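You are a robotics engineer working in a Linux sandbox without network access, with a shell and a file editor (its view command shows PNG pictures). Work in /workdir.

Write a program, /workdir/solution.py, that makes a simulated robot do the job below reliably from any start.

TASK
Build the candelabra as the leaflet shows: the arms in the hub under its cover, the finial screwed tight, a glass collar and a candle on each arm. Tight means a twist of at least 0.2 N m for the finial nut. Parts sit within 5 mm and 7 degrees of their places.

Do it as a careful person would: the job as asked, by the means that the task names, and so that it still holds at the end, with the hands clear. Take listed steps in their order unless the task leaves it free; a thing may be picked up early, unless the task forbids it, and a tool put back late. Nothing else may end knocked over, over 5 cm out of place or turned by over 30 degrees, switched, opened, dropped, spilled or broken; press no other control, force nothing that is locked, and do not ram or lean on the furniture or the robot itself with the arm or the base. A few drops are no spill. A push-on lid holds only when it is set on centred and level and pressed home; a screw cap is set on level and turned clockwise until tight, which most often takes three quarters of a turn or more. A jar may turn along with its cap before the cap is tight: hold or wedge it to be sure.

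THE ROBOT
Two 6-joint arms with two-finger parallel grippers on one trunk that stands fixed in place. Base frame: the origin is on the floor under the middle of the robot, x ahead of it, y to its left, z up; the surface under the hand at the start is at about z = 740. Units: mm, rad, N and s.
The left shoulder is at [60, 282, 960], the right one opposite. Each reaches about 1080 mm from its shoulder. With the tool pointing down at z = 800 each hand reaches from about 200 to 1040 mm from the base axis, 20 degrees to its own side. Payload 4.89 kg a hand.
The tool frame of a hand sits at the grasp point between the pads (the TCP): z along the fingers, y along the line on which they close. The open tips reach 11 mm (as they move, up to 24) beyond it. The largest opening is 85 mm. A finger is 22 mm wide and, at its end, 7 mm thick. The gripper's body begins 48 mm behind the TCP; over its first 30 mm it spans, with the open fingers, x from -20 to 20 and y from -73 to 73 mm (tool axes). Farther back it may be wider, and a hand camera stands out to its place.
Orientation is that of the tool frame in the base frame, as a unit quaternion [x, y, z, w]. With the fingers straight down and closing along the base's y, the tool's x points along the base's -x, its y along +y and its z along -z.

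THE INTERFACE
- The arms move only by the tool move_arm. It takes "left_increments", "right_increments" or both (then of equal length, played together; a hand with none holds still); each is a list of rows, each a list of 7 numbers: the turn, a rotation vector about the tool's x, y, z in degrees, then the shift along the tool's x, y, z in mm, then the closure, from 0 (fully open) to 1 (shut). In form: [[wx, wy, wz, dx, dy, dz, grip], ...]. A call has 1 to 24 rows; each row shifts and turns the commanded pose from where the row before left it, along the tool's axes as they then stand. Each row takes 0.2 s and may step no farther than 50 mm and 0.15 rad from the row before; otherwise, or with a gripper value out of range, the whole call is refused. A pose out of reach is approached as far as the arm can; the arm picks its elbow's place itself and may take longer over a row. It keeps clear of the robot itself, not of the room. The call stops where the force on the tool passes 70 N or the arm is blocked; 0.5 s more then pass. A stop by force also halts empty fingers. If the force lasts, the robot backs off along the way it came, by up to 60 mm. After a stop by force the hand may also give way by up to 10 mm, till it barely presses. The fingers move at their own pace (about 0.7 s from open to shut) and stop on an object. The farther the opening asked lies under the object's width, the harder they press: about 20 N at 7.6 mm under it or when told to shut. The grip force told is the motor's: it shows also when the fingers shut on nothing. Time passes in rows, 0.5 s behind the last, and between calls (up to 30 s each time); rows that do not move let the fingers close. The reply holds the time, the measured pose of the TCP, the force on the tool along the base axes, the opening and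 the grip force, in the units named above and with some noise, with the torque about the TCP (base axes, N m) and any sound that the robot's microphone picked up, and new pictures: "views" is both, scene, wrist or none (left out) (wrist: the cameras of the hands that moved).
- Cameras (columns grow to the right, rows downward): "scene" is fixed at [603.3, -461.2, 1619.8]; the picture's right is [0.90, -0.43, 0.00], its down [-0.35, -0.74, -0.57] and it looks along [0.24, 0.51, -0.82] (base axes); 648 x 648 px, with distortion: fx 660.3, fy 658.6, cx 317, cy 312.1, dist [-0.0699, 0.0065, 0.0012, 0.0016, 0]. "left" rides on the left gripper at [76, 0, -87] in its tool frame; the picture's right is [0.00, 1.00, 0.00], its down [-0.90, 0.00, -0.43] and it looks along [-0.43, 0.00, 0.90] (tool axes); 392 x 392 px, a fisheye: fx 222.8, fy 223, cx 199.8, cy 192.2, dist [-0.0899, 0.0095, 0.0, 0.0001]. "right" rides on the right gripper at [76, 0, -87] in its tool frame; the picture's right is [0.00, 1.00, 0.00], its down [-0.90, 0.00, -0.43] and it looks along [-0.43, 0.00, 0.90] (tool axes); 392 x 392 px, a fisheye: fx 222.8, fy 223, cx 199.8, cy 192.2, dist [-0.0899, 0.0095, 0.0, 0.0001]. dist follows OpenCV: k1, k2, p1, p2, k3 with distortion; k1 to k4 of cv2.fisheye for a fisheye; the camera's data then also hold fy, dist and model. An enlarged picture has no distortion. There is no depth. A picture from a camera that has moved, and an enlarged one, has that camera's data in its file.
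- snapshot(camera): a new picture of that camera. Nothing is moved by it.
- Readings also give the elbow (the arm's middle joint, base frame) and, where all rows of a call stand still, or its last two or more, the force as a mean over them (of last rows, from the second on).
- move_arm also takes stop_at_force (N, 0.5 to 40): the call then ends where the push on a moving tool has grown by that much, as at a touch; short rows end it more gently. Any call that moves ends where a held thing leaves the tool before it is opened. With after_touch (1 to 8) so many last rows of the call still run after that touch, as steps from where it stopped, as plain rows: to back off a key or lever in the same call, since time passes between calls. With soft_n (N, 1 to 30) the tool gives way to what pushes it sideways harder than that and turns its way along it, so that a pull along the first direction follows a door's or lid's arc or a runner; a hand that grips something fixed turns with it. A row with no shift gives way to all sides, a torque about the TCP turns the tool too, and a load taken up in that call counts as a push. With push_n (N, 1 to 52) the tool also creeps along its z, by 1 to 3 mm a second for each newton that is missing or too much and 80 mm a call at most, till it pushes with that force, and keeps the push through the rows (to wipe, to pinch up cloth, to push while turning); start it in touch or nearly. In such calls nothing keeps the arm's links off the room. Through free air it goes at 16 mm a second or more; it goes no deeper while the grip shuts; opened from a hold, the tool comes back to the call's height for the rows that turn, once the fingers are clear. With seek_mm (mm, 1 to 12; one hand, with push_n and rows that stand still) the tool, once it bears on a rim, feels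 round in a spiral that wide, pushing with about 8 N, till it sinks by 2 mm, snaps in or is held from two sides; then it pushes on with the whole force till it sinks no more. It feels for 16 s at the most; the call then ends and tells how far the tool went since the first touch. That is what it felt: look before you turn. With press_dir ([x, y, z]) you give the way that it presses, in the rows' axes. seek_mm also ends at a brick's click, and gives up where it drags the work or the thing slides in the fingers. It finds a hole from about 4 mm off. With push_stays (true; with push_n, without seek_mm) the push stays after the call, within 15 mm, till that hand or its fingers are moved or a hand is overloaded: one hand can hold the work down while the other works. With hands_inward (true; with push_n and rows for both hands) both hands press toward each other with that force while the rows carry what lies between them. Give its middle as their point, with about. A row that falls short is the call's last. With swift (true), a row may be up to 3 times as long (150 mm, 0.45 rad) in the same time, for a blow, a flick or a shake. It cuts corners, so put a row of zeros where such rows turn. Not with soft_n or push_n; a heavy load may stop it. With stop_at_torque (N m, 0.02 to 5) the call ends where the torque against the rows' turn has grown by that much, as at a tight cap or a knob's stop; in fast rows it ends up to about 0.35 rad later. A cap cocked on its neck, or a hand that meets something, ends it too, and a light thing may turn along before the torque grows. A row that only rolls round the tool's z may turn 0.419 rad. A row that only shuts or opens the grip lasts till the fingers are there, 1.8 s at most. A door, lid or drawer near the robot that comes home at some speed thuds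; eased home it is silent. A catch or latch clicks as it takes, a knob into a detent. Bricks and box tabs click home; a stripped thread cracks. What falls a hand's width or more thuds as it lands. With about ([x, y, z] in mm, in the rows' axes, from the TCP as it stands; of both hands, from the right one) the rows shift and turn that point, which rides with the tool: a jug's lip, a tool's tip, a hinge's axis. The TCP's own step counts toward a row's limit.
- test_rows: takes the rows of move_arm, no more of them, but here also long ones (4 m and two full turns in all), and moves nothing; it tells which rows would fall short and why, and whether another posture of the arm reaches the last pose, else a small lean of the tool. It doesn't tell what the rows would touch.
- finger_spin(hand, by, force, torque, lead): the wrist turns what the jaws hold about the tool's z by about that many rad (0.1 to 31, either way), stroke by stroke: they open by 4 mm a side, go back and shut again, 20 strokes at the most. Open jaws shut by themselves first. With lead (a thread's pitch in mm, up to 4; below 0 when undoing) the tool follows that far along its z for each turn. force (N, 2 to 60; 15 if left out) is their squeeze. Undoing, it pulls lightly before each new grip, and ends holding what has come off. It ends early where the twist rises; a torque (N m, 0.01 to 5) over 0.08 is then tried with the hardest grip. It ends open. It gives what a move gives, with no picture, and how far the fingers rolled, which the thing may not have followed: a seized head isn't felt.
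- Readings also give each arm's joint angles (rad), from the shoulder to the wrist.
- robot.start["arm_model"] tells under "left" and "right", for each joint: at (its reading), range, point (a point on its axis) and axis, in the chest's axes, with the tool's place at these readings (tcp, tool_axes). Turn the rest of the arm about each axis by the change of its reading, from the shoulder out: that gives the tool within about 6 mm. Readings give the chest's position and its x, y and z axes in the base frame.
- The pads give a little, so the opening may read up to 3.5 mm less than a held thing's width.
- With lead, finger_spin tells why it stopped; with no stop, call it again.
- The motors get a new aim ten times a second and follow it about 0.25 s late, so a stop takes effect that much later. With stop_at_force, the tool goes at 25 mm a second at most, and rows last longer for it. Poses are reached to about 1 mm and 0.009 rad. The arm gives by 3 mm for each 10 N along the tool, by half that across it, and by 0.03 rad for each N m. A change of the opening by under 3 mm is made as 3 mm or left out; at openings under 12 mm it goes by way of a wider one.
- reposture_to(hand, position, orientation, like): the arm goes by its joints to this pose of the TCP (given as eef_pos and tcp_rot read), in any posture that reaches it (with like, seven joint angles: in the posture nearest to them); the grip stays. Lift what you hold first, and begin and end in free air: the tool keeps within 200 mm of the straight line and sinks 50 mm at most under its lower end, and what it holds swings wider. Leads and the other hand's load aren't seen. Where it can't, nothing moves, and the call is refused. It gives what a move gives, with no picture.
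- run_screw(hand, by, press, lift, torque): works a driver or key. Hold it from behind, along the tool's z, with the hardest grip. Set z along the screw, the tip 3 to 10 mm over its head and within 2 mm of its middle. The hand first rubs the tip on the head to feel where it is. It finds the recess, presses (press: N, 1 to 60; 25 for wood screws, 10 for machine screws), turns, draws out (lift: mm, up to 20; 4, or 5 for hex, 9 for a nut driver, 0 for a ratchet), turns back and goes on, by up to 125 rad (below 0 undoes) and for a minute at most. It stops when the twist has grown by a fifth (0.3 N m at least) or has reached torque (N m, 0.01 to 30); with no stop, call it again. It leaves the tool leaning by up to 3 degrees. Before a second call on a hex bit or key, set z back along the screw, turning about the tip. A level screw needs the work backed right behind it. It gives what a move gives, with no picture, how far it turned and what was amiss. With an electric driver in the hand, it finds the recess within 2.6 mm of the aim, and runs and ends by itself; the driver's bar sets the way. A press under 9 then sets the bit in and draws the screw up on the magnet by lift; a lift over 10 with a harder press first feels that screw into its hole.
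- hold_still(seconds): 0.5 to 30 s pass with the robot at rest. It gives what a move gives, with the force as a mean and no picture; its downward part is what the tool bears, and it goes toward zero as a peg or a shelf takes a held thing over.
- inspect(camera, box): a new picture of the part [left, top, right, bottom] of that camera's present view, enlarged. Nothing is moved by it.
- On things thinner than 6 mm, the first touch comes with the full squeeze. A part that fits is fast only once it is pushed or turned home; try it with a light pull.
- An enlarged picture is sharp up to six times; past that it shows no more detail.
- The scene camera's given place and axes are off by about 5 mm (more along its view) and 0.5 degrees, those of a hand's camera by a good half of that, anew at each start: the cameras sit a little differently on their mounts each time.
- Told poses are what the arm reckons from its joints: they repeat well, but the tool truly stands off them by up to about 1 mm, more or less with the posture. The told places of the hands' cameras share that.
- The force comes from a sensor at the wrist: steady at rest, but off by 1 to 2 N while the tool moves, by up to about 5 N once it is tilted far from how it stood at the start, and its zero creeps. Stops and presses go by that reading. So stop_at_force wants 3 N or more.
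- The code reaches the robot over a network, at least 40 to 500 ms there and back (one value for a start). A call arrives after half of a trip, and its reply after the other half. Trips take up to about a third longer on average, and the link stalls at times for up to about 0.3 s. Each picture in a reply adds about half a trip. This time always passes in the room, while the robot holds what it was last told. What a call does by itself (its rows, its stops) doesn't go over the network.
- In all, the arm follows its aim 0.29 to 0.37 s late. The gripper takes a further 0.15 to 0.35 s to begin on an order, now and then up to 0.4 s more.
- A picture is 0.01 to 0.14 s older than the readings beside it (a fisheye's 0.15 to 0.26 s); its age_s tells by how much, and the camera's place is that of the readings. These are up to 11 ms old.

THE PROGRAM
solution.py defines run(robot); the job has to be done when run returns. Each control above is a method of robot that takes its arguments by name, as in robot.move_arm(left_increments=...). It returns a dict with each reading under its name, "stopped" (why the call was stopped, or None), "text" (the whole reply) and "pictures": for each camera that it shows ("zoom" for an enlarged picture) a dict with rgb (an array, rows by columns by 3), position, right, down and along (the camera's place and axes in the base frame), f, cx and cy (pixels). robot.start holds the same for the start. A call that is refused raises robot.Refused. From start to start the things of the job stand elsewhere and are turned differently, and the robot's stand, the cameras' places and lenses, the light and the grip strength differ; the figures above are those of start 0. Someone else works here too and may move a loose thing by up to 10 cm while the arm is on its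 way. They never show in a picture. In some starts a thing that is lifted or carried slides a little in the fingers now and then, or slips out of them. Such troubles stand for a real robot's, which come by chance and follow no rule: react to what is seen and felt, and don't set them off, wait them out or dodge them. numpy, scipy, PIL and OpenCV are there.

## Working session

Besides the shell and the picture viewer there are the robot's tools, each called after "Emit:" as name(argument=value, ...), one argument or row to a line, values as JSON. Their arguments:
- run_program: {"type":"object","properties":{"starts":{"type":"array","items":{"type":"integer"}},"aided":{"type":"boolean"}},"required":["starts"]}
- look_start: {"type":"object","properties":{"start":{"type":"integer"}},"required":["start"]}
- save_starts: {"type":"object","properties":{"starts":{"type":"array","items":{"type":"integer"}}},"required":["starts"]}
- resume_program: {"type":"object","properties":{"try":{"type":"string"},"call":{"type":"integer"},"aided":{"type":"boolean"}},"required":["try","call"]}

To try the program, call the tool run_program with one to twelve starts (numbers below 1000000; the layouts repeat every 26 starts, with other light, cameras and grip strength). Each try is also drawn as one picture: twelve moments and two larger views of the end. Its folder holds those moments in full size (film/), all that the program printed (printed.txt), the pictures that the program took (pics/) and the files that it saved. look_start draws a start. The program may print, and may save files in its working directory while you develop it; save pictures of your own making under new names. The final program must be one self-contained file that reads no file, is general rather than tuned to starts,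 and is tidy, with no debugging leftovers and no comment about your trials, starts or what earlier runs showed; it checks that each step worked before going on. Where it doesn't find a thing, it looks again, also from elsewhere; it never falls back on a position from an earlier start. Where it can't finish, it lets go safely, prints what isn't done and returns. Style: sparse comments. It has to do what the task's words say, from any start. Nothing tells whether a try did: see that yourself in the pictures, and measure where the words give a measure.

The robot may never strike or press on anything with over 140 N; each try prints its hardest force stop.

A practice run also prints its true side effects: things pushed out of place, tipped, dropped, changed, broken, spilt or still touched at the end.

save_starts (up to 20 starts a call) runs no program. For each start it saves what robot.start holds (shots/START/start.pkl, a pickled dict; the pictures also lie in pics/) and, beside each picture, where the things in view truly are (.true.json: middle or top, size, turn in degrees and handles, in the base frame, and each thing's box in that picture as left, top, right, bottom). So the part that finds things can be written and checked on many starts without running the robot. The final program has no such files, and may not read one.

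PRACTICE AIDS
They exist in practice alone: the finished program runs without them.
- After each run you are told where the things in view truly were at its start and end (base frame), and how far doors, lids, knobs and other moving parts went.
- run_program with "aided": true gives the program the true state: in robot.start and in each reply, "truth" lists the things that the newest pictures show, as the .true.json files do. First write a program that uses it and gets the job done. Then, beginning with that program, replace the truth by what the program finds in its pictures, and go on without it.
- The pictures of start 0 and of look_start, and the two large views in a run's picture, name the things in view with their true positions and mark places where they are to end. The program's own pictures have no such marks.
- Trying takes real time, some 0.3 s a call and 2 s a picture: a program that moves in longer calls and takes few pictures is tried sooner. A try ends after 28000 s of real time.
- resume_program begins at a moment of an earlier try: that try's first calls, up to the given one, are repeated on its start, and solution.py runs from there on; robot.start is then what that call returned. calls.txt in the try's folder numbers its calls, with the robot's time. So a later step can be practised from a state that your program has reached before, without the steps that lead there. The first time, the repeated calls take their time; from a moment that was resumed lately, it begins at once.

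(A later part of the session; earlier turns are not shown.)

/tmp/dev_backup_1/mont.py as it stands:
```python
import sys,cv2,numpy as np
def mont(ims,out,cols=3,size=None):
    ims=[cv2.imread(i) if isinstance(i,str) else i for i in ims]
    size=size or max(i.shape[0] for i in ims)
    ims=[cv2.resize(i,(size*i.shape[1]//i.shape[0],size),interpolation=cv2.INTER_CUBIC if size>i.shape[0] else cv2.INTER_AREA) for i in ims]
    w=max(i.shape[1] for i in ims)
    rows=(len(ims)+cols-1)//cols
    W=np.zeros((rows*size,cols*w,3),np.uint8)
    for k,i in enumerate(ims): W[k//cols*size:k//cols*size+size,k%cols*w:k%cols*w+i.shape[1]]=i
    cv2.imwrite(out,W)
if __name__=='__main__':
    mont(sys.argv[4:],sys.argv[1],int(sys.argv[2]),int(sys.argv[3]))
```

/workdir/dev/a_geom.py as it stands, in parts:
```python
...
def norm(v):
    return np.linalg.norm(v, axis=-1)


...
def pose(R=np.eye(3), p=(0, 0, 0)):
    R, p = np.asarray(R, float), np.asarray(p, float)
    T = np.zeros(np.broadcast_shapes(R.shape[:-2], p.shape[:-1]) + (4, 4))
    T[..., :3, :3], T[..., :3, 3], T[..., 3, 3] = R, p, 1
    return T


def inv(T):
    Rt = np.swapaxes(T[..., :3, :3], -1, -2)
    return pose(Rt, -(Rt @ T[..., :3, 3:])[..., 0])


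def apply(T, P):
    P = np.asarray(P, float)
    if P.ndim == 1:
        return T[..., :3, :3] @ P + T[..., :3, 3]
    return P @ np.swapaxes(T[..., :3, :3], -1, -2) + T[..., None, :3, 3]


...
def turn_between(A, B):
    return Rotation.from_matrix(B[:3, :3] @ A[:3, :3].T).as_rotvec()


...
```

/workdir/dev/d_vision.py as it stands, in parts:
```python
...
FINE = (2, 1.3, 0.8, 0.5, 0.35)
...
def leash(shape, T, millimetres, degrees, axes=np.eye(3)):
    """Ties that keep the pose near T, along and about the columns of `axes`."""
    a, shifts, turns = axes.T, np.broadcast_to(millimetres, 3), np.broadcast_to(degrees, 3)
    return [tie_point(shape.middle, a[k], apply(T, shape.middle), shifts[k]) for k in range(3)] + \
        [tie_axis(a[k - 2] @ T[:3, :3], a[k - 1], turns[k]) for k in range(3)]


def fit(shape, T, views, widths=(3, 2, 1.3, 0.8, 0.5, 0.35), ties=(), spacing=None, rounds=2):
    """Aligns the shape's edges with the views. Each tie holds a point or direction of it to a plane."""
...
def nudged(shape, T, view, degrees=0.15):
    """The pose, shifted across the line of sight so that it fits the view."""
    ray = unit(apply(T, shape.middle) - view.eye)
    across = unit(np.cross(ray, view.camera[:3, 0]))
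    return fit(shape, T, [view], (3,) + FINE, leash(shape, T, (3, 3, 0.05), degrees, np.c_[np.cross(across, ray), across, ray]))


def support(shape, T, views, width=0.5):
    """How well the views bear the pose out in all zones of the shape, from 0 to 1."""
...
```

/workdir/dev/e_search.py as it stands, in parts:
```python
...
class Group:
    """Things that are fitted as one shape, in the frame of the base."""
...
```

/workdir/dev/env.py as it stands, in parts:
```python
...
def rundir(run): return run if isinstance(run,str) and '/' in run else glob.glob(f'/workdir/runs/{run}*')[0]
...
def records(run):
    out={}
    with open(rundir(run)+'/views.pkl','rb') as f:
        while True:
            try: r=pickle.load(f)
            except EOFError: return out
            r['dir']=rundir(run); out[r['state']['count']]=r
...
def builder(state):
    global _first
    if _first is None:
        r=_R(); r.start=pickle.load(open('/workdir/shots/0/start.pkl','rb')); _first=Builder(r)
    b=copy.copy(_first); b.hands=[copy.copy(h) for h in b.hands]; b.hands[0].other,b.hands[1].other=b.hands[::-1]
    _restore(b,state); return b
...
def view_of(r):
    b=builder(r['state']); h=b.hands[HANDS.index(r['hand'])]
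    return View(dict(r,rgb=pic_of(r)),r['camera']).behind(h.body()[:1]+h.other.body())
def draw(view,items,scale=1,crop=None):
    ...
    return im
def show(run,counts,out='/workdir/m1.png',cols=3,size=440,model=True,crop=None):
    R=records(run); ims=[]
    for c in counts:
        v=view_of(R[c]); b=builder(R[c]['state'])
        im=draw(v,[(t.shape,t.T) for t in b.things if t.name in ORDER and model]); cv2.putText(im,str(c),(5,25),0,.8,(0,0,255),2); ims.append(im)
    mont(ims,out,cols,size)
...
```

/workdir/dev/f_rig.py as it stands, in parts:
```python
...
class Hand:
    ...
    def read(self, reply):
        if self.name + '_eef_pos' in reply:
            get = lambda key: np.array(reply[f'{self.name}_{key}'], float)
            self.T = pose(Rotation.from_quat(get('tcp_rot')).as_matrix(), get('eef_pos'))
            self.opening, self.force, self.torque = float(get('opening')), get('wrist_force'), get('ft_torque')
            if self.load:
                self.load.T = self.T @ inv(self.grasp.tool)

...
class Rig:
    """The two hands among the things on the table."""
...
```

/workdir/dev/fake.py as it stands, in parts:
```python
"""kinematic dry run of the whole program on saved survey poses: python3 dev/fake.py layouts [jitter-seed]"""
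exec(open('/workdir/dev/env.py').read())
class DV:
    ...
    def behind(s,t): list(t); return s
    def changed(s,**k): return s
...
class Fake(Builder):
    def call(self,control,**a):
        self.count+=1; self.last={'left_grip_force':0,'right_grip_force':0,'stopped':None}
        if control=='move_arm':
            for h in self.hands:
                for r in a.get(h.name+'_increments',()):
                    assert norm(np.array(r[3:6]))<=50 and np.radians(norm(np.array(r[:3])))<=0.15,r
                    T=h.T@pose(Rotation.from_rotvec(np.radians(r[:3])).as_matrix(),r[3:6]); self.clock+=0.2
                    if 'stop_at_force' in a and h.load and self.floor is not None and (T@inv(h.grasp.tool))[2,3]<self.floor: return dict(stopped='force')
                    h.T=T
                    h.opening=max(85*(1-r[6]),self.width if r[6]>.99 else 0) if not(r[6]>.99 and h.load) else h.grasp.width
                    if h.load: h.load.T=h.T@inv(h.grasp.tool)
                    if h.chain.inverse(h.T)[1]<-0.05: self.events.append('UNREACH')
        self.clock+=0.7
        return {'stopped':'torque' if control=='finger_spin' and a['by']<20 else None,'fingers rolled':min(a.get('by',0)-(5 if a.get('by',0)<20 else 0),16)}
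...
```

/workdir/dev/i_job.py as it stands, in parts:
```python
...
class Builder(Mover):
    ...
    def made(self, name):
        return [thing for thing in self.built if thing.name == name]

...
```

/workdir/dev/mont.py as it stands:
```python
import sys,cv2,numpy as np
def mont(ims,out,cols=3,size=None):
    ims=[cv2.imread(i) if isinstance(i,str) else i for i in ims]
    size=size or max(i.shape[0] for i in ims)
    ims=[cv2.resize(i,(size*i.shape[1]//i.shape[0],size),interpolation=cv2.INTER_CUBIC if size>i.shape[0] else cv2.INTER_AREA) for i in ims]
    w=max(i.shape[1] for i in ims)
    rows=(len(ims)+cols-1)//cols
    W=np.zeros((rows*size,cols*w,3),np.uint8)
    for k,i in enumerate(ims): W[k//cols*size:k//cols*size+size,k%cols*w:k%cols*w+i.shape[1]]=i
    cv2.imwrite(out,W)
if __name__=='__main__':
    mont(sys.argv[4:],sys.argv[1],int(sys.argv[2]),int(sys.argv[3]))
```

Emit:
run_program(
  starts=[7,9,28,30,31,32,34,36,37,38],
  aided=true,
)

```text
start 7: the program ran to its end; ended at 1517 s after 698 calls; force stops 0; side effects: none; picture: runs/027_start7/film.png
truly, at the start (base frame, mm): candelabra foot middle [861.0, 119.0, 821.0], turned 76.0 degrees; glass bead middle [752.0, 287.0, 771.0], turned -98.0 degrees; hub cover middle [678.0, -85.0, 759.0], turned 114.0 degrees; arm hub middle [841.0, 321.0, 769.0], turned -146.0 degrees; candelabra arm middle [689.0, 492.0, 777.0], turned -27.0 degrees; glass collar middle [694.0, -234.0, 758.0], turned 85.0 degrees; short candle middle [877.0, -71.0, 795.0], turned -89.0 degrees; candelabra arm middle [809.0, 453.0, 784.0], turned -90.0 degrees; glass collar middle [787.0, -138.0, 758.0], turned -168.0 degrees; short candle middle [879.0, -146.0, 795.0], turned -89.0 degrees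; candelabra arm middle [914.0, 469.0, 777.0], turned -153.0 degrees; glass collar middle [787.0, -256.0, 758.0], turned -175.0 degrees; short candle middle [880.0, -221.0, 795.0], turned -89.0 degrees; finial nut middle [955.0, -88.0, 753.0], turned 164.0 degrees; parts board middle [809.0, 401.0, 754.0], turned -90.0 degrees; parts board middle [794.0, -148.0, 752.0], turned -89.0 degrees
truly, at the end (base frame, mm): candelabra foot middle [685.0, 110.0, 821.0], turned 92.0 degrees; glass bead middle [685.0, 110.0, 803.0], turned -113.0 degrees; hub cover middle [686.0, 110.0, 878.0], turned 129.0 degrees; arm hub middle [685.0, 111.0, 847.0], turned -165.0 degrees; candelabra arm middle [732.0, 157.0, 861.0], turned 45.0 degrees; glass collar middle [756.0, 180.0, 874.0], turned 175.0 degrees; short candle middle [589.0, 138.0, 917.0], turned -164.0 degrees; candelabra arm middle [702.0, 46.0, 861.0], turned -75.0 degrees; glass collar middle [710.0, 14.0, 874.0], turned -153.0 degrees; short candle middle [758.0, 182.0, 917.0], turned -90.0 degrees; candelabra arm middle [622.0, 128.0, 861.0], turned 164.0 degrees; glass collar middle [589.0, 138.0, 874.0], turned -147.0 degrees; short candle middle [710.0, 13.0, 917.0], turned -76.0 degrees; finial nut middle [685.0, 110.0, 910.0], turned -37.0 degrees; parts board middle [809.0, 401.0, 754.0], turned -90.0 degrees
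Trying again, as forced bead.
Trying again, as forced hub.
Trying again, as forced arm.
Trying again, as forced cover.
Trying again, as forced finial.
Trying again, as forced finial.
Trying again, as forced collar.
Trying again, as forced candle.
BUILT 14 1452s

start 9: the program ran to its end; ended at 1369 s after 629 calls; force stops 0; side effects: none; picture: runs/027_start9/film.png
truly, at the start (base frame, mm): candelabra foot middle [861.0, 139.0, 821.0], turned -123.0 degrees; glass bead middle [789.0, 336.0, 771.0], turned -148.0 degrees; hub cover middle [669.0, -174.0, 759.0], turned 177.0 degrees; arm hub middle [912.0, 354.0, 769.0], turned -145.0 degrees; candelabra arm middle [611.0, 343.0, 749.0], turned -35.0 degrees; glass collar middle [770.0, -95.0, 758.0], turned -78.0 degrees; short candle middle [855.0, -87.0, 795.0], turned -78.0 degrees; candelabra arm middle [810.0, 477.0, 784.0], turned -94.0 degrees; glass collar middle [788.0, -178.0, 758.0], turned -78.0 degrees; short candle middle [871.0, -160.0, 795.0], turned -78.0 degrees; candelabra arm middle [976.0, 473.0, 771.0], turned -137.0 degrees; glass collar middle [806.0, -261.0, 758.0], turned -78.0 degrees; short candle middle [887.0, -234.0, 795.0], turned -78.0 degrees; finial nut middle [731.0, -288.0, 761.0], turned -124.0 degrees; parts board middle [806.0, 426.0, 754.0], turned -94.0 degrees; parts board middle [788.0, -178.0, 752.0], turned -78.0 degrees
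truly, at the end (base frame, mm): candelabra foot middle [690.0, 101.0, 821.0], turned -139.0 degrees; glass bead middle [691.0, 101.0, 803.0], turned -164.0 degrees; hub cover middle [690.0, 101.0, 878.0], turned -169.0 degrees; arm hub middle [691.0, 101.0, 847.0], turned -164.0 degrees; candelabra arm middle [627.0, 116.0, 861.0], turned 166.0 degrees; glass collar middle [760.0, 172.0, 874.0], turned -47.0 degrees; short candle middle [761.0, 174.0, 917.0], turned -47.0 degrees; candelabra arm middle [737.0, 148.0, 861.0], turned 46.0 degrees; glass collar middle [718.0, 5.0, 874.0], turned -62.0 degrees; short candle middle [718.0, 3.0, 917.0], turned -62.0 degrees; candelabra arm middle [709.0, 37.0, 861.0], turned -74.0 degrees; glass collar middle [593.0, 124.0, 874.0], turned -47.0 degrees; short candle middle [593.0, 124.0, 917.0], turned -47.0 degrees; finial nut middle [690.0, 101.0, 910.0], turned 126.0 degrees; parts board middle [806.0, 426.0, 754.0], turned -94.0 degrees
Trying again, as forced bead.
Trying again, as forced hub.
Trying again, as forced arm.
Trying again, as forced cover.
Trying again, as forced finial.
Trying again, as forced finial.
Trying again, as forced collar.
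Trying again, as forced candle.
BUILT 14 1343s

start 28: the program ran to its end; ended at 1297 s after 598 calls; force stops 0; side effects: none; picture: runs/027_start28/film.png
truly, at the start (base frame, mm): candelabra foot middle [873.0, 99.0, 821.0], turned -35.0 degrees; glass bead middle [642.0, 343.0, 764.0], turned 89.0 degrees; hub cover middle [697.0, -198.0, 759.0], turned -61.0 degrees; arm hub middle [838.0, 306.0, 769.0], turned 140.0 degrees; candelabra arm middle [728.0, 539.0, 756.0], turned 139.0 degrees; glass collar middle [782.0, -58.0, 758.0], turned -8.0 degrees; short candle middle [905.0, -105.0, 795.0], turned -94.0 degrees; candelabra arm middle [795.0, 435.0, 761.0], turned 65.0 degrees; glass collar middle [816.0, -174.0, 758.0], turned -94.0 degrees; short candle middle [901.0, -179.0, 795.0], turned -94.0 degrees; candelabra arm middle [939.0, 481.0, 777.0], turned -179.0 degrees; glass collar middle [788.0, -253.0, 758.0], turned -78.0 degrees; short candle middle [896.0, -254.0, 795.0], turned -94.0 degrees; finial nut middle [698.0, -273.0, 761.0], turned 127.0 degrees; parts board middle [816.0, -174.0, 752.0], turned -94.0 degrees
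truly, at the end (base frame, mm): candelabra foot middle [686.0, 129.0, 821.0], turned -21.0 degrees; glass bead middle [685.0, 129.0, 803.0], turned 177.0 degrees; hub cover middle [686.0, 128.0, 878.0], turned -32.0 degrees; arm hub middle [686.0, 128.0, 847.0], turned 121.0 degrees; candelabra arm middle [743.0, 96.0, 861.0], turned -29.0 degrees; glass collar middle [684.0, 228.0, 874.0], turned 9.0 degrees; short candle middle [599.0, 75.0, 917.0], turned -48.0 degrees; candelabra arm middle [629.0, 94.0, 861.0], turned -149.0 degrees; glass collar middle [601.0, 77.0, 874.0], turned -66.0 degrees; short candle middle [773.0, 79.0, 917.0], turned -104.0 degrees; candelabra arm middle [685.0, 194.0, 861.0], turned 91.0 degrees; glass collar middle [772.0, 79.0, 874.0], turned -34.0 degrees; short candle middle [684.0, 230.0, 917.0], turned -35.0 degrees; finial nut middle [686.0, 129.0, 910.0], turned -56.0 degrees; parts board middle [819.0, 413.0, 754.0], turned -87.0 degrees
Trying again, as the arm slipped out of the fingers.
BUILT 14 1321s

start 30: the program ran to its end; ended at 1165 s after 539 calls; force stops 0; side effects: none; picture: runs/027_start30/film.png
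truly, at the start (base frame, mm): candelabra foot middle [832.0, 142.0, 821.0], turned -40.0 degrees; glass bead middle [721.0, 303.0, 771.0], turned 17.0 degrees; hub cover middle [678.0, -96.0, 759.0], turned 124.0 degrees; arm hub middle [918.0, 343.0, 769.0], turned -43.0 degrees; candelabra arm middle [684.0, 540.0, 762.0], turned -103.0 degrees; glass collar middle [785.0, -26.0, 758.0], turned 20.0 degrees; short candle middle [877.0, -62.0, 795.0], turned -84.0 degrees; candelabra arm middle [857.0, 442.0, 769.0], turned -113.0 degrees; glass collar middle [810.0, -158.0, 758.0], turned 0.0 degrees; short candle middle [884.0, -136.0, 795.0], turned -84.0 degrees; candelabra arm middle [979.0, 459.0, 753.0], turned 122.0 degrees; glass collar middle [786.0, -255.0, 758.0], turned -158.0 degrees; short candle middle [891.0, -211.0, 795.0], turned -84.0 degrees; finial nut middle [957.0, -271.0, 753.0], turned 58.0 degrees; parts board middle [799.0, -145.0, 752.0], turned -84.0 degrees
truly, at the end (base frame, mm): candelabra foot middle [686.0, 130.0, 821.0], turned -55.0 degrees; glass bead middle [686.0, 130.0, 803.0], turned 2.0 degrees; hub cover middle [685.0, 130.0, 878.0], turned 139.0 degrees; arm hub middle [686.0, 130.0, 847.0], turned -56.0 degrees; candelabra arm middle [741.0, 167.0, 861.0], turned 34.0 degrees; glass collar middle [769.0, 186.0, 874.0], turned 43.0 degrees; short candle middle [770.0, 186.0, 917.0], turned -66.0 degrees; candelabra arm middle [627.0, 159.0, 861.0], turned 154.0 degrees; glass collar middle [692.0, 31.0, 874.0], turned 15.0 degrees; short candle middle [595.0, 174.0, 917.0], turned -41.0 degrees; candelabra arm middle [690.0, 64.0, 861.0], turned -86.0 degrees; glass collar middle [596.0, 173.0, 874.0], turned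 -125.0 degrees; short candle middle [693.0, 30.0, 917.0], turned -59.0 degrees; finial nut middle [686.0, 130.0, 910.0], turned -73.0 degrees; parts board middle [801.0, 402.0, 754.0], turned -89.0 degrees
BUILT 14 1211s

start 31: the program ran to its end; ended at 1816 s after 800 calls; force stops 0; side effects: none; picture: runs/027_start31/film.png
truly, at the start (base frame, mm): candelabra foot middle [848.0, -100.0, 821.0], turned 140.0 degrees; glass bead middle [665.0, 108.0, 763.0], turned -25.0 degrees; hub cover middle [656.0, -390.0, 755.0], turned -40.0 degrees; arm hub middle [660.0, 322.0, 761.0], turned 180.0 degrees; candelabra arm middle [1001.0, 269.0, 753.0], turned -120.0 degrees; glass collar middle [808.0, -246.0, 758.0], turned -172.0 degrees; short candle middle [891.0, -271.0, 795.0], turned -92.0 degrees; candelabra arm middle [810.0, 301.0, 770.0], turned -128.0 degrees; glass collar middle [804.0, -343.0, 758.0], turned -92.0 degrees; short candle middle [889.0, -346.0, 795.0], turned -92.0 degrees; candelabra arm middle [793.0, 196.0, 761.0], turned -100.0 degrees; glass collar middle [781.0, -436.0, 758.0], turned 30.0 degrees; short candle middle [886.0, -421.0, 795.0], turned -92.0 degrees; finial nut middle [956.0, -245.0, 753.0], turned -113.0 degrees; parts board middle [804.0, -343.0, 752.0], turned -92.0 degrees; parts board middle [827.0, 226.0, 754.0], turned -91.0 degrees
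truly, at the end (base frame, mm): candelabra foot middle [690.0, -89.0, 821.0], turned 161.0 degrees; glass bead middle [690.0, -89.0, 803.0], turned -40.0 degrees; hub cover middle [690.0, -89.0, 878.0], turned -11.0 degrees; arm hub middle [690.0, -88.0, 847.0], turned 150.0 degrees; candelabra arm middle [657.0, -146.0, 861.0], turned -120.0 degrees; glass collar middle [640.0, -175.0, 874.0], turned -159.0 degrees; short candle middle [639.0, -176.0, 917.0], turned -93.0 degrees; candelabra arm middle [657.0, -31.0, 861.0], turned 120.0 degrees; glass collar middle [640.0, -2.0, 874.0], turned -62.0 degrees; short candle middle [640.0, -1.0, 917.0], turned -61.0 degrees; candelabra arm middle [756.0, -89.0, 861.0], turned -1.0 degrees; glass collar middle [790.0, -90.0, 874.0], turned 60.0 degrees; short candle middle [791.0, -90.0, 917.0], turned -60.0 degrees; finial nut middle [690.0, -89.0, 910.0], turned -101.0 degrees; parts board middle [804.0, -343.0, 752.0], turned -92.0 degrees
Trying again, as forced bead.
Trying again, as forced hub.
Trying again, as forced arm.
Trying again, as forced cover.
Trying again, as forced finial.
Trying again, as forced finial.
Trying again, as forced collar.
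Trying again, as forced candle.
BUILT 14 1809s

start 32: the program ran to its end; ended at 1218 s after 562 calls; force stops 0; side effects: none; picture: runs/027_start32/film.png
truly, at the start (base frame, mm): candelabra foot middle [856.0, 233.0, 821.0], turned 44.0 degrees; glass bead middle [719.0, 413.0, 771.0], turned 25.0 degrees; hub cover middle [742.0, 10.0, 759.0], turned -91.0 degrees; arm hub middle [821.0, 441.0, 769.0], turned -146.0 degrees; candelabra arm middle [703.0, 546.0, 777.0], turned -51.0 degrees; glass collar middle [684.0, -88.0, 755.0], turned 166.0 degrees; short candle middle [907.0, 22.0, 795.0], turned -91.0 degrees; candelabra arm middle [808.0, 569.0, 784.0], turned -93.0 degrees; glass collar middle [820.0, -52.0, 758.0], turned -91.0 degrees; short candle middle [905.0, -53.0, 795.0], turned -91.0 degrees; candelabra arm middle [932.0, 658.0, 772.0], turned -83.0 degrees; glass collar middle [781.0, -143.0, 758.0], turned -3.0 degrees; short candle middle [904.0, -128.0, 795.0], turned -91.0 degrees; finial nut middle [658.0, 0.0, 753.0], turned -121.0 degrees; parts board middle [820.0, -52.0, 752.0], turned -91.0 degrees
truly, at the end (base frame, mm): candelabra foot middle [687.0, 210.0, 821.0], turned 28.0 degrees; glass bead middle [687.0, 210.0, 803.0], turned 11.0 degrees; hub cover middle [688.0, 210.0, 878.0], turned -77.0 degrees; arm hub middle [688.0, 210.0, 847.0], turned -164.0 degrees; candelabra arm middle [734.0, 257.0, 861.0], turned 46.0 degrees; glass collar middle [758.0, 281.0, 874.0], turned -146.0 degrees; short candle middle [590.0, 235.0, 917.0], turned -53.0 degrees; candelabra arm middle [624.0, 226.0, 861.0], turned 166.0 degrees; glass collar middle [591.0, 234.0, 874.0], turned -61.0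 degrees; short candle middle [715.0, 113.0, 917.0], turned -76.0 degrees; candelabra arm middle [706.0, 146.0, 861.0], turned -74.0 degrees; glass collar middle [715.0, 114.0, 874.0], turned 28.0 degrees; short candle middle [758.0, 282.0, 917.0], turned -44.0 degrees; finial nut middle [687.0, 210.0, 910.0], turned -66.0 degrees; parts board middle [805.0, 518.0, 754.0], turned -93.0 degrees
GAVE UP 13 parts do not stay in their places

start 34: the program ran to its end; ended at 1222 s after 575 calls; force stops 0; side effects: none; picture: runs/027_start34/film.png
truly, at the start (base frame, mm): candelabra foot middle [868.0, 85.0, 821.0], turned 101.0 degrees; glass bead middle [722.0, 479.0, 771.0], turned -159.0 degrees; hub cover middle [669.0, -132.0, 756.0], turned 85.0 degrees; arm hub middle [945.0, 268.0, 766.0], turned 83.0 degrees; candelabra arm middle [650.0, 408.0, 753.0], turned -109.0 degrees; glass collar middle [659.0, -278.0, 751.0], turned 111.0 degrees; short candle middle [895.0, -130.0, 795.0], turned -90.0 degrees; candelabra arm middle [827.0, 410.0, 784.0], turned -99.0 degrees; glass collar middle [837.0, -191.0, 758.0], turned 76.0 degrees; short candle middle [895.0, -205.0, 795.0], turned -90.0 degrees; candelabra arm middle [669.0, 287.0, 756.0], turned -139.0 degrees; glass collar middle [831.0, -288.0, 758.0], turned 10.0 degrees; short candle middle [895.0, -280.0, 795.0], turned -90.0 degrees; finial nut middle [718.0, -198.0, 761.0], turned -168.0 degrees; parts board middle [810.0, -205.0, 752.0], turned -90.0 degrees; parts board middle [819.0, 359.0, 754.0], turned -99.0 degrees
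truly, at the end (base frame, mm): candelabra foot middle [686.0, 59.0, 821.0], turned 103.0 degrees; glass bead middle [685.0, 60.0, 803.0], turned 155.0 degrees; hub cover middle [686.0, 59.0, 878.0], turned 99.0 degrees; arm hub middle [687.0, 60.0, 847.0], turned 62.0 degrees; candelabra arm middle [628.0, 91.0, 861.0], turned 152.0 degrees; glass collar middle [771.0, 112.0, 874.0], turned 18.0 degrees; short candle middle [773.0, 113.0, 917.0], turned -119.0 degrees; candelabra arm middle [743.0, 94.0, 861.0], turned 32.0 degrees; glass collar middle [690.0, -40.0, 874.0], turned 93.0 degrees; short candle middle [598.0, 108.0, 917.0], turned -43.0 degrees; candelabra arm middle [689.0, -6.0, 861.0], turned -88.0 degrees; glass collar middle [598.0, 107.0, 874.0], turned 41.0 degrees; short candle middle [691.0, -41.0, 917.0], turned -74.0 degrees; finial nut middle [686.0, 59.0, 910.0], turned -119.0 degrees; parts board middle [819.0, 359.0, 754.0], turned -99.0 degrees
Trying again, as the fingers met something on the way to the collar.
BUILT 14 1248s

start 36: the program ran to its end; ended at 1231 s after 564 calls; force stops 0; side effects: none; picture: runs/027_start36/film.png
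truly, at the start (base frame, mm): candelabra foot middle [840.0, 154.0, 821.0], turned 20.0 degrees; glass bead middle [656.0, 350.0, 763.0], turned 43.0 degrees; hub cover middle [664.0, -87.0, 756.0], turned 174.0 degrees; arm hub middle [947.0, 343.0, 766.0], turned -12.0 degrees; candelabra arm middle [728.0, 466.0, 784.0], turned -91.0 degrees; glass collar middle [942.0, -81.0, 754.0], turned -176.0 degrees; short candle middle [888.0, -92.0, 795.0], turned -87.0 degrees; candelabra arm middle [784.0, 471.0, 769.0], turned -134.0 degrees; glass collar middle [807.0, -172.0, 758.0], turned -87.0 degrees; short candle middle [892.0, -167.0, 795.0], turned -87.0 degrees; candelabra arm middle [890.0, 466.0, 784.0], turned -90.0 degrees; glass collar middle [812.0, -257.0, 758.0], turned -87.0 degrees; short candle middle [897.0, -242.0, 795.0], turned -87.0 degrees; finial nut middle [733.0, -278.0, 761.0], turned 83.0 degrees; parts board middle [807.0, -172.0, 752.0], turned -87.0 degrees; parts board middle [810.0, 415.0, 754.0], turned -90.0 degrees
truly, at the end (base frame, mm): candelabra foot middle [685.0, 119.0, 821.0], turned 18.0 degrees; glass bead middle [685.0, 119.0, 803.0], turned 13.0 degrees; hub cover middle [686.0, 119.0, 878.0], turned 145.0 degrees; arm hub middle [686.0, 119.0, 847.0], turned -44.0 degrees; candelabra arm middle [732.0, 167.0, 861.0], turned 46.0 degrees; glass collar middle [755.0, 190.0, 874.0], turned -146.0 degrees; short candle middle [756.0, 191.0, 917.0], turned -105.0 degrees; candelabra arm middle [622.0, 135.0, 861.0], turned 166.0 degrees; glass collar middle [713.0, 24.0, 874.0], turned -70.0 degrees; short candle middle [713.0, 22.0, 917.0], turned -59.0 degrees; candelabra arm middle [704.0, 56.0, 861.0],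 turned -74.0 degrees; glass collar middle [588.0, 143.0, 874.0], turned -56.0 degrees; short candle middle [587.0, 144.0, 917.0], turned -43.0 degrees; finial nut middle [685.0, 119.0, 910.0], turned -151.0 degrees; parts board middle [810.0, 415.0, 754.0], turned -90.0 degrees
Trying again, as the foot is not where it was.
BUILT 14 1227s

start 37: the program ran to its end; ended at 1704 s after 674 calls; force stops 0; side effects: none; picture: runs/027_start37/film.png
truly, at the start (base frame, mm): candelabra foot middle [867.0, 89.0, 821.0], turned -117.0 degrees; glass bead middle [736.0, 300.0, 771.0], turned -99.0 degrees; hub cover middle [696.0, -25.0, 757.0], turned 115.0 degrees; arm hub middle [825.0, 332.0, 769.0], turned 80.0 degrees; candelabra arm middle [677.0, 515.0, 762.0], turned -72.0 degrees; glass collar middle [695.0, -134.0, 758.0], turned 160.0 degrees; short candle middle [907.0, -82.0, 795.0], turned -93.0 degrees; candelabra arm middle [811.0, 466.0, 784.0], turned -77.0 degrees; glass collar middle [819.0, -153.0, 758.0], turned -93.0 degrees; short candle middle [904.0, -157.0, 795.0], turned -93.0 degrees; candelabra arm middle [975.0, 432.0, 771.0], turned 180.0 degrees; glass collar middle [815.0, -238.0, 758.0], turned -93.0 degrees; short candle middle [900.0, -232.0, 795.0], turned -93.0 degrees; finial nut middle [655.0, -255.0, 753.0], turned 113.0 degrees; parts board middle [819.0, -153.0, 752.0], turned -93.0 degrees
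truly, at the end (base frame, mm): candelabra foot middle [685.0, 140.0, 821.0], turned -101.0 degrees; glass bead middle [685.0, 140.0, 803.0], turned -114.0 degrees; hub cover middle [686.0, 140.0, 878.0], turned 100.0 degrees; arm hub middle [686.0, 141.0, 847.0], turned 60.0 degrees; candelabra arm middle [685.0, 75.0, 861.0], turned -91.0 degrees; glass collar middle [772.0, 191.0, 874.0], turned -171.0 degrees; short candle middle [685.0, 40.0, 917.0], turned -76.0 degrees; candelabra arm middle [743.0, 174.0, 861.0], turned 30.0 degrees; glass collar middle [685.0, 41.0, 874.0], turned -78.0 degrees; short candle middle [599.0, 193.0, 917.0], turned -63.0 degrees; candelabra arm middle [629.0, 174.0, 861.0], turned 149.0 degrees; glass collar middle [600.0, 191.0, 874.0], turned -63.0 degrees; short candle middle [773.0, 191.0, 917.0], turned -3.0 degrees; finial nut middle [685.0, 140.0, 910.0], turned -177.0 degrees; parts board middle [822.0, 416.0, 754.0], turned -77.0 degrees
Trying again, as forced bead.
Trying again, as forced hub.
Trying again, as forced arm.
Trying again, as the arm slipped out of the fingers.
Trying again, as forced cover.
Trying again, as forced finial.
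Trying again, as forced finial.
Trying again, as forced collar.
Trying again, as forced candle.
BUILT 14 1596s

start 38: the program ran to its end; ended at 4646 s after 1840 calls; force stops 0; side effects: cand arm0 on the floor; picture: runs/027_start38/film.png
truly, at the start (base frame, mm): candelabra foot middle [854.0, 81.0, 821.0], turned -155.0 degrees; glass bead middle [660.0, 289.0, 763.0], turned 28.0 degrees; hub cover middle [724.0, -118.0, 759.0], turned 113.0 degrees; arm hub middle [881.0, 240.0, 769.0], turned -160.0 degrees; candelabra arm middle [657.0, 458.0, 753.0], turned -68.0 degrees; glass collar middle [678.0, -321.0, 756.0], turned 149.0 degrees; short candle middle [890.0, -139.0, 795.0], turned -88.0 degrees; candelabra arm middle [831.0, 401.0, 784.0], turned -93.0 degrees; glass collar middle [807.0, -217.0, 758.0], turned -88.0 degrees; short candle middle [892.0, -214.0, 795.0], turned -88.0 degrees; candelabra arm middle [916.0, 399.0, 769.0], turned 144.0 degrees; glass collar middle [772.0, -302.0, 758.0], turned 103.0 degrees; short candle middle [894.0, -289.0, 795.0], turned -88.0 degrees; finial nut middle [953.0, -106.0, 753.0], turned -125.0 degrees; parts board middle [828.0, 349.0, 754.0], turned -93.0 degrees; parts board middle [807.0, -217.0, 752.0], turned -88.0 degrees
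truly, at the end (base frame, mm): candelabra foot middle [748.0, 144.0, 821.0], turned -140.0 degrees; glass bead middle [748.0, 145.0, 803.0], turned 16.0 degrees; hub cover middle [724.0, -118.0, 759.0], turned 113.0 degrees; arm hub middle [748.0, 144.0, 847.0], turned -164.0 degrees; candelabra arm middle [358.0, 604.0, 13.0], turned -56.0 degrees; glass collar middle [678.0, -321.0, 756.0], turned 149.0 degrees; short candle middle [890.0, -139.0, 795.0], turned -88.0 degrees; candelabra arm middle [795.0, 192.0, 860.0], turned 46.0 degrees; glass collar middle [807.0, -217.0, 758.0], turned -88.0 degrees; short candle middle [892.0, -214.0, 795.0], turned -88.0 degrees; candelabra arm middle [767.0, 81.0, 860.0], turned -74.0 degrees; glass collar middle [772.0, -302.0, 758.0], turned 103.0 degrees; short candle middle [894.0, -289.0, 795.0], turned -88.0 degrees; finial nut middle [953.0, -106.0, 753.0], turned -125.0 degrees; parts board middle [828.0, 349.0, 754.0], turned -93.0 degrees
Trying again, as the foot was not where it had been.
Trying again, as forced bead.
Trying again, as forced hub.
Trying again, as forced arm.
Trying again, as the arm slipped out of the fingers.
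Trying again, as the arm was not found again.
Trying again, as the arm was not found again.
Trying again, as the arm was not found again.
Trying again, as the arm was not found again.
Trying again, as the arm was not found again.
Trying again, as the arm was not found again.
Trying again, as the arm was not found again.
Trying again, as the arm was not found again.
Trying again, as the arm was not found again.
halted at 5 4690s
```

```bash
cd /workdir; for d in runs/0{19,21,22,25,26,27}_*; do grep -h "slipped" $d/log.txt 2>/dev/null | while read c rest; do echo "$d $c $(echo $rest | cut -d' ' -f4) | $(awk -v c=$c '$1<=c && ($3=="take"||$3=="hand"||$3=="set"||$3=="put"||$3=="gripped")' $d/log.txt | tail -2 | awk '{printf "%s %s %s; ", $1,$3,$4}') | $(awk -v c=$c '$1==c-1 || $1==c' $d/trace.txt | sed "s/move_arm {'//; s/_increments'//" | cut -d' ' -f2-7,15-40 | cut -c1-130 | sed 's/left joints.*//;s/right joints.*//;s/the held thing.*//' | tr '\n' '#')"; done; done
```

```text
runs/019_start2 367 finial | 363 gripped finial; 366 set on;  | t=737.0 inspect {'camera': 'left'}  #t=739.3 left: 9} [663.4, -8.2, 901.2] stopped in row 4 (left hand): #
runs/019_start2 616 collar | 612 gripped collar; 615 set on;  | t=1371.4 inspect {'camera': 'right'}  #t=1373.8 right: 15} [779.5, -193.0, 902.8] stopped in row 5 (right hand): #
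runs/025_start10 243 arm | 241 gripped arm; 242 hand over;  | t=476.8 left: 5, 'stop_at_force': 22} [750.9, -0.07] 25.7  #t=482.5 left: 24} [747.0, 272.1, 964.6] stopped in row 24 (left hand): #
runs/025_start10 317 cover | 315 gripped cover; 316 set on;  | t=625.1 right: 4, 'stop_at_force': 22} [663.2, 0.0] 52.1  #t=626.5 right: 11} [665.8, -88.2, 911.8] stopped in row 4 (right hand): #
runs/025_start10 343 cover | 341 gripped cover; 342 set on;  | t=665.2 right: 4, 'stop_at_force': 22} [664.0, 0.03] 54.0  #t=666.9 right: 12} [666.8, -85.3, 910.9] stopped in row 5 (right hand): #
runs/025_start11 121 hub | 119 gripped hub; 120 set on;  | t=235.8 left: 4, 'stop_at_force': 22} [825.6, -0.02] 57.5  #t=237.7 left: 10} [771.0, 227.7, 909.5] stopped in row 6 (left hand): #
runs/025_start12 169 arm | 167 gripped arm; 168 set on;  | t=364.4 left: 7, 'stop_at_force': 22} [832.3, 0.01] 12.1  #t=370.2 left: 24} [788.5, 240.7, 939.0] stopped in row 24 (left hand): #
runs/025_start12 452 collar | 450 gripped collar; 451 set on;  | t=1092.2 right: 4, 'stop_at_force': 22} [673.0, -0.04] 57.6  #t=1093.9 right: 24} [689.4, -302.9, 895.5] stopped in row 5 (right hand): #
runs/026_start29 109 bead | 107 gripped bead; 108 set on;  | t=249.2 left: 4, 'stop_at_force': 22} [651.9, 0.01] 51.7  #t=251.1 left: 18} [664.9, 374.6, 883.5] stopped in row 6 (left hand): #
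runs/026_start29 700 collar | 698 gripped collar; 699 set on;  | t=1740.4 left: 4, 'stop_at_force': 22} [713.0, 0.0] 57.5  #t=1742.2 left: 15} [723.3, -152.7, 896.2] stopped in row 4 (left hand): #
runs/027_start28 279 arm | 277 gripped arm; 278 hand over;  | t=557.6 left: 4, 'stop_at_force': 22} [791.0, -0.01] 25.5  #t=560.0 left: 24} [793.7, 461.9, 1001.9] stopped in row 7 (left hand): #
runs/027_start37 263 arm | 261 gripped arm; 262 set on;  | t=548.5 left: 6, 'stop_at_force': 22} [680.0, 0.28] 12.0  #t=551.4 left: 19} [714.6, 458.7, 961.4] stopped in row 9 (left hand): #
runs/027_start38 318 arm | 316 gripped arm; 317 hand over;  | t=664.5 left: 4, 'stop_at_force': 22} [655.2, 0.1] 25.6  #t=666.7 left: 19} [598.8, 422.8, 910.6] stopped in row 5 (left hand): #
```

```bash
cd /workdir; tail -42 runs/027_start32/log.txt | grep -v "tracked\|CHECK\|truth" | cut -c1-130; python3 dev/digest.py 027_start34 | head -20;  grep -B6 -A12 "foot is not where" runs/027_start36/log.txt | cut -c1-130
```

```text
 511  1185s review collar [0.49 -0.47 -3.48] 0.20
 511  1185s review collar [-0.01 -1.15 -0.77] 0.21
 511  1185s review collar [-0.49 -1.08 -0.87] 0.25
 518  1193s work [686.57 209.19 819.70] [0.00 0.00 0.07] 0.25
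 524  1200s examined on collar [0.02 -1.41 1.28] 0.03 0.39
 530  1206s work [686.68 209.12 819.70] [0.01 0.00 0.06] 0.25
 536  1214s examined on collar [1.95 0.21 -1.58] 0.03 0.44
 542  1219s review candle [1.27 0.83 0.04] 0.34
 542  1219s review candle [0.64 0.84 1.29] 0.28
 542  1219s review candle [0.47 -3.93 1.65] 0.39
 542  1219s review collar [-1.19 -1.61 -0.63] 0.25
 542  1219s review collar [-0.15 0.15 -2.27] 0.31
 542  1219s review collar [0.97 0.46 -1.49] 0.24
 549  1227s work [686.92 209.16 819.27] [-0.00 0.00 0.03] 0.25
 555  1233s examined on candle [-1.80 -0.71 2.09] 0.02 0.21
 561  1236s review candle [-0.06 -3.63 -0.04] 0.27
 561  1237s review candle [-0.21 0.44 1.82] 0.23
 561  1237s review candle [2.65 0.19 0.95] 0.44
 561  1237s review collar [-1.17 -0.65 -1.69] 0.18
 561  1237s review collar [-0.20 -0.30 -1.17] 0.27
 561  1237s review collar [0.10 0.73 -2.71] 0.40
== 027_start34
77 374s examined finial 0.06
 131   442s lowered 94.9 [0.0 -1.6 -1.1] [0.1 0.0 0.08]
 157   474s lowered 62.9 [0.2 -0.5 -1.6] [0.1 0.0 0.03]
 281   704s lowered 24.8 [-1.4 0.2 -1.7] [-0.0 -0.0 -0.01]
 355   886s spin 4.2 None [685.8 59.1 922.00] 40.80
 357   946s spin 1.1 None [685.7 59.2 919.90] 40.80
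 359   988s spin 0.1 the twist at the wrist rose to the torque asked for [686.3 58.9 917.00] 40.40
 383  1013s TROUBLE the fingers met something on the way to the collar
390 1020s examined collar 0.09 0.07 0.03
 550  1213s load candle False 0.2 0.3 [-0.4 0.0 -0.30]
{'cbead': 0.44, 'chub': 0.51, 'marm': 0.29, 'carm': 0.23, 'ccover': 0.52, 'mfinial': 0.44, 'cfinial': 0.28, 'ccollar': 0.45, 'mcandle': 0.41, 'ccandle': 0.31}
  80   380s found finial [733.51 -279.27 763.74] 0.19
  87   391s examined finial (([733.86 -278.70 761.73], 89.41, 0.36), ([733.86 -278.70 761.73], 89.39, 0.36), ([733.31 -300.84 760.
  87   391s    truth finial at [733.86 -278.70 761.73] err [0.86 -0.70 0.73] tilt 89.41 90 yaw 177.54 83.00
  94   399s work [840.35 154.11 821.27] [0.00 -0.00 0.07] 0.25
  94   399s take foot left (8, 0.17, (12, 345)) 34 14.97 15.00
  98   403s recheck [0.38 -0.16 0.00] 0.01
  98   403s TROUBLE the foot is not where it was
  98   403s CHECKPOINT trouble 1 t= 220.30
 105   407s work [842.11 152.41 820.87] [0.00 -0.00 -0.00] 0.02
 120   423s work [882.92 207.73 821.00] [0.00 0.00 -0.06] 0.40
 120   423s take foot left (8, 0.17, (12, 345)) 34 14.99 15.00
 124   426s recheck [0.42 -0.03 0.17] 0.44
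 127   429s gripped foot 8.20 [-1.50 1.40 -0.20] 43.60
 128   431s put down foot [686.00 120.00 740.00]
 131   436s down [686.84 119.59 740.07] [-0.60 0.40 -9.00]
 140   444s work [686.03 119.95 821.42] [0.00 0.00 -0.00] 0.46
 140   444s CHECKPOINT step 1 t= 280.60
 146   453s bore 0.36 0.75 19.26
 146   454s examined bead (([656.32 350.40 762.07], 0.00, 0.49))
```

```bash
cd /workdir; cat > /tmp/t7.py <<'E'
exec(open('/workdir/dev/env.py').read())
Rig.note=lambda *a:None
ims=[]
for run in ['027_start32','027_start34','027_start30','025_start6','025_start8','022_start5']:
    R=records(run); ks=sorted(R)
    for c in sorted({int(l.split()[0]) for l in open(rundir(run)+'/log.txt') if l.split()[2]=='review'})[:2]:
        j=ks.index(c); V=[view_of(R[k]) for k in ks[j-1:j+1]]; b=builder(R[c]['state']); g=Group(b.built)
        out=[]
        W=[]
        for v in V:
            D=nudged(g,pose(),v,.01); D2=fit(g,pose(),[v],(3,)+FINE,leash(g,pose(),3,1.0))
            out.append(f'{support(g,pose(),[v],.45):.2f}>{support(g,D,[v],.45):.2f}>{support(g,D2,[v],.45):.2f} {apply(D2,g.middle)-g.middle} {np.degrees(turn_between(pose(),D2))}')
            W.append(v.changed(camera=inv(D2)@v.camera))
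        print(run,c,*out)
        for X in (V,W):
            res=[]
            for t in b.made('candle')+b.made('collar'):
                seen=[v.behind([p for p in b.built if p is not t]) for v in X]
                T=fit(t.shape,t.T,seen,(3,)+FINE,leash(t.shape,t.T,2,2)); T1=fit(t.shape,t.T,seen,FINE,leash(t.shape,t.T,1.5,1))
                res.append(f'{support(t.shape,T,seen):.2f}/{norm(T[:3,3]-t.T[:3,3]):.1f} {support(t.shape,T1,seen):.2f}/{norm(T1[:3,3]-t.T[:3,3]):.1f}')
            print('    ',' | '.join(res))
        if len(ims)<2: ims+=[draw(v,[(t.shape,t.T) for t in b.built]) for v in V]
mont(ims,'/workdir/m1.png',2,600)
E
python3 /tmp/t7.py
```

```text
027_start32 511 0.19>0.22>0.23 [-0.84 -0.49 -1.31] [ 0.34 -0.05  0.28] 0.19>0.20>0.21 [-0.02 -1.15 -0.74] [ 0.08  0.16 -0.02]
     0.35/2.1 0.35/1.2 | 0.31/2.4 0.30/1.9 | 0.40/2.4 0.39/2.2 | 0.20/3.5 0.17/2.8 | 0.21/1.4 0.21/1.8 | 0.25/1.5 0.27/2.0
     0.33/1.3 0.33/1.1 | 0.30/3.2 0.30/2.6 | 0.33/4.2 0.17/1.0 | 0.17/3.2 0.18/3.1 | 0.25/0.6 0.24/1.0 | 0.28/0.8 0.27/1.0
027_start32 542 0.21>0.22>0.23 [ 0.62  0.08 -0.42] [ 0.26  0.48 -0.06] 0.18>0.19>0.21 [ 0.16  0.88 -1.72] [-0.04  0.31 -0.15]
     0.34/1.5 0.34/1.5 | 0.28/1.7 0.27/1.5 | 0.39/4.3 0.33/2.5 | 0.26/2.1 0.24/1.7 | 0.31/2.3 0.31/2.2 | 0.24/1.8 0.24/1.7
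     0.33/1.8 0.33/1.7 | 0.28/2.5 0.26/2.0 | 0.40/3.5 0.37/2.4 | 0.23/1.9 0.23/1.6 | 0.33/1.0 0.33/1.0 | 0.28/0.6 0.28/0.7
027_start34 574 0.31>0.31>0.32 [-0.36  0.14  0.44] [0.26 0.11 0.06] 0.24>0.25>0.27 [ 0.04 -0.65  0.33] [0.05 0.31 0.23]
     0.35/1.4 0.35/1.3 | 0.51/1.8 0.50/1.6 | 0.29/1.7 0.29/1.5 | 0.39/1.5 0.39/1.3 | 0.45/1.5 0.45/1.4 | 0.40/0.9 0.40/0.9
     0.36/1.4 0.36/1.2 | 0.47/1.4 0.46/1.2 | 0.28/1.8 0.28/1.5 | 0.38/1.1 0.39/1.0 | 0.43/1.4 0.43/1.2 | 0.41/0.4 0.41/0.3
027_start30 538 0.30>0.32>0.34 [ 0.59 -0.1   0.43] [0.24 0.39 0.12] 0.30>0.30>0.31 [ 0.37  0.01 -0.11] [-0.12  0.31 -0.04]
     0.34/1.5 0.34/1.5 | 0.51/1.6 0.51/1.6 | 0.32/1.9 0.32/1.8 | 0.33/1.9 0.31/1.7 | 0.47/0.8 0.47/0.7 | 0.45/0.5 0.46/0.5
     0.34/1.6 0.34/1.5 | 0.52/1.0 0.51/0.9 | 0.32/1.5 0.32/1.3 | 0.27/1.2 0.29/1.1 | 0.49/0.8 0.49/0.7 | 0.38/0.6 0.39/0.6
025_start6 501 0.31>0.31>0.32 [-0.17 -0.14 -0.07] [-0.09  0.12  0.2 ] 0.19>0.26>0.28 [-0.67  0.42 -1.7 ] [-0.64  0.49 -0.27]
     0.39/0.5 0.39/0.5 | 0.38/1.2 0.38/1.2 | 0.39/1.8 0.38/1.3 | 0.37/2.3 0.37/2.1 | 0.36/1.0 0.35/0.9 | 0.35/1.3 0.34/1.2
     0.40/2.5 0.38/2.3 | 0.39/1.3 0.38/1.1 | 0.42/2.2 0.41/1.7 | 0.38/0.8 0.38/0.7 | 0.36/0.6 0.36/0.6 | 0.34/0.7 0.35/0.4
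025_start8 596 0.25>0.26>0.28 [ 0.12 -0.51 -0.33] [-0.3  -0.1   0.34] 0.25>0.26>0.26 [ 0.21  0.34 -0.53] [ 0.04 -0.11  0.18]
     0.26/1.9 0.25/1.7 | 0.34/2.4 0.33/2.3 | 0.39/1.8 0.39/1.4 | 0.33/0.5 0.32/0.5 | 0.26/0.9 0.26/0.8 | 0.38/1.4 0.38/1.3
     0.25/2.2 0.24/1.9 | 0.33/2.5 0.32/2.4 | 0.38/2.5 0.38/2.0 | 0.33/0.6 0.33/0.6 | 0.26/0.3 0.24/0.2 | 0.36/1.6 0.35/1.6
022_start5 600 0.29>0.31>0.33 [ 0.18 -0.15  1.22] [ 0.38 -0.19 -0.06] 0.25>0.30>0.31 [ 0.77 -0.64  0.28] [-0.34 -0.36 -0.11]
     0.28/2.4 0.27/2.2 | 0.40/2.5 0.39/2.3 | 0.39/2.0 0.39/1.8 | 0.33/1.1 0.33/1.1 | 0.35/1.7 0.35/1.5 | 0.39/0.9 0.39/0.8
     0.29/1.7 0.29/1.5 | 0.42/2.5 0.40/2.4 | 0.41/1.8 0.41/1.6 | 0.33/0.6 0.34/0.5 | 0.35/0.8 0.35/0.7 | 0.38/0.5 0.38/0.4
```

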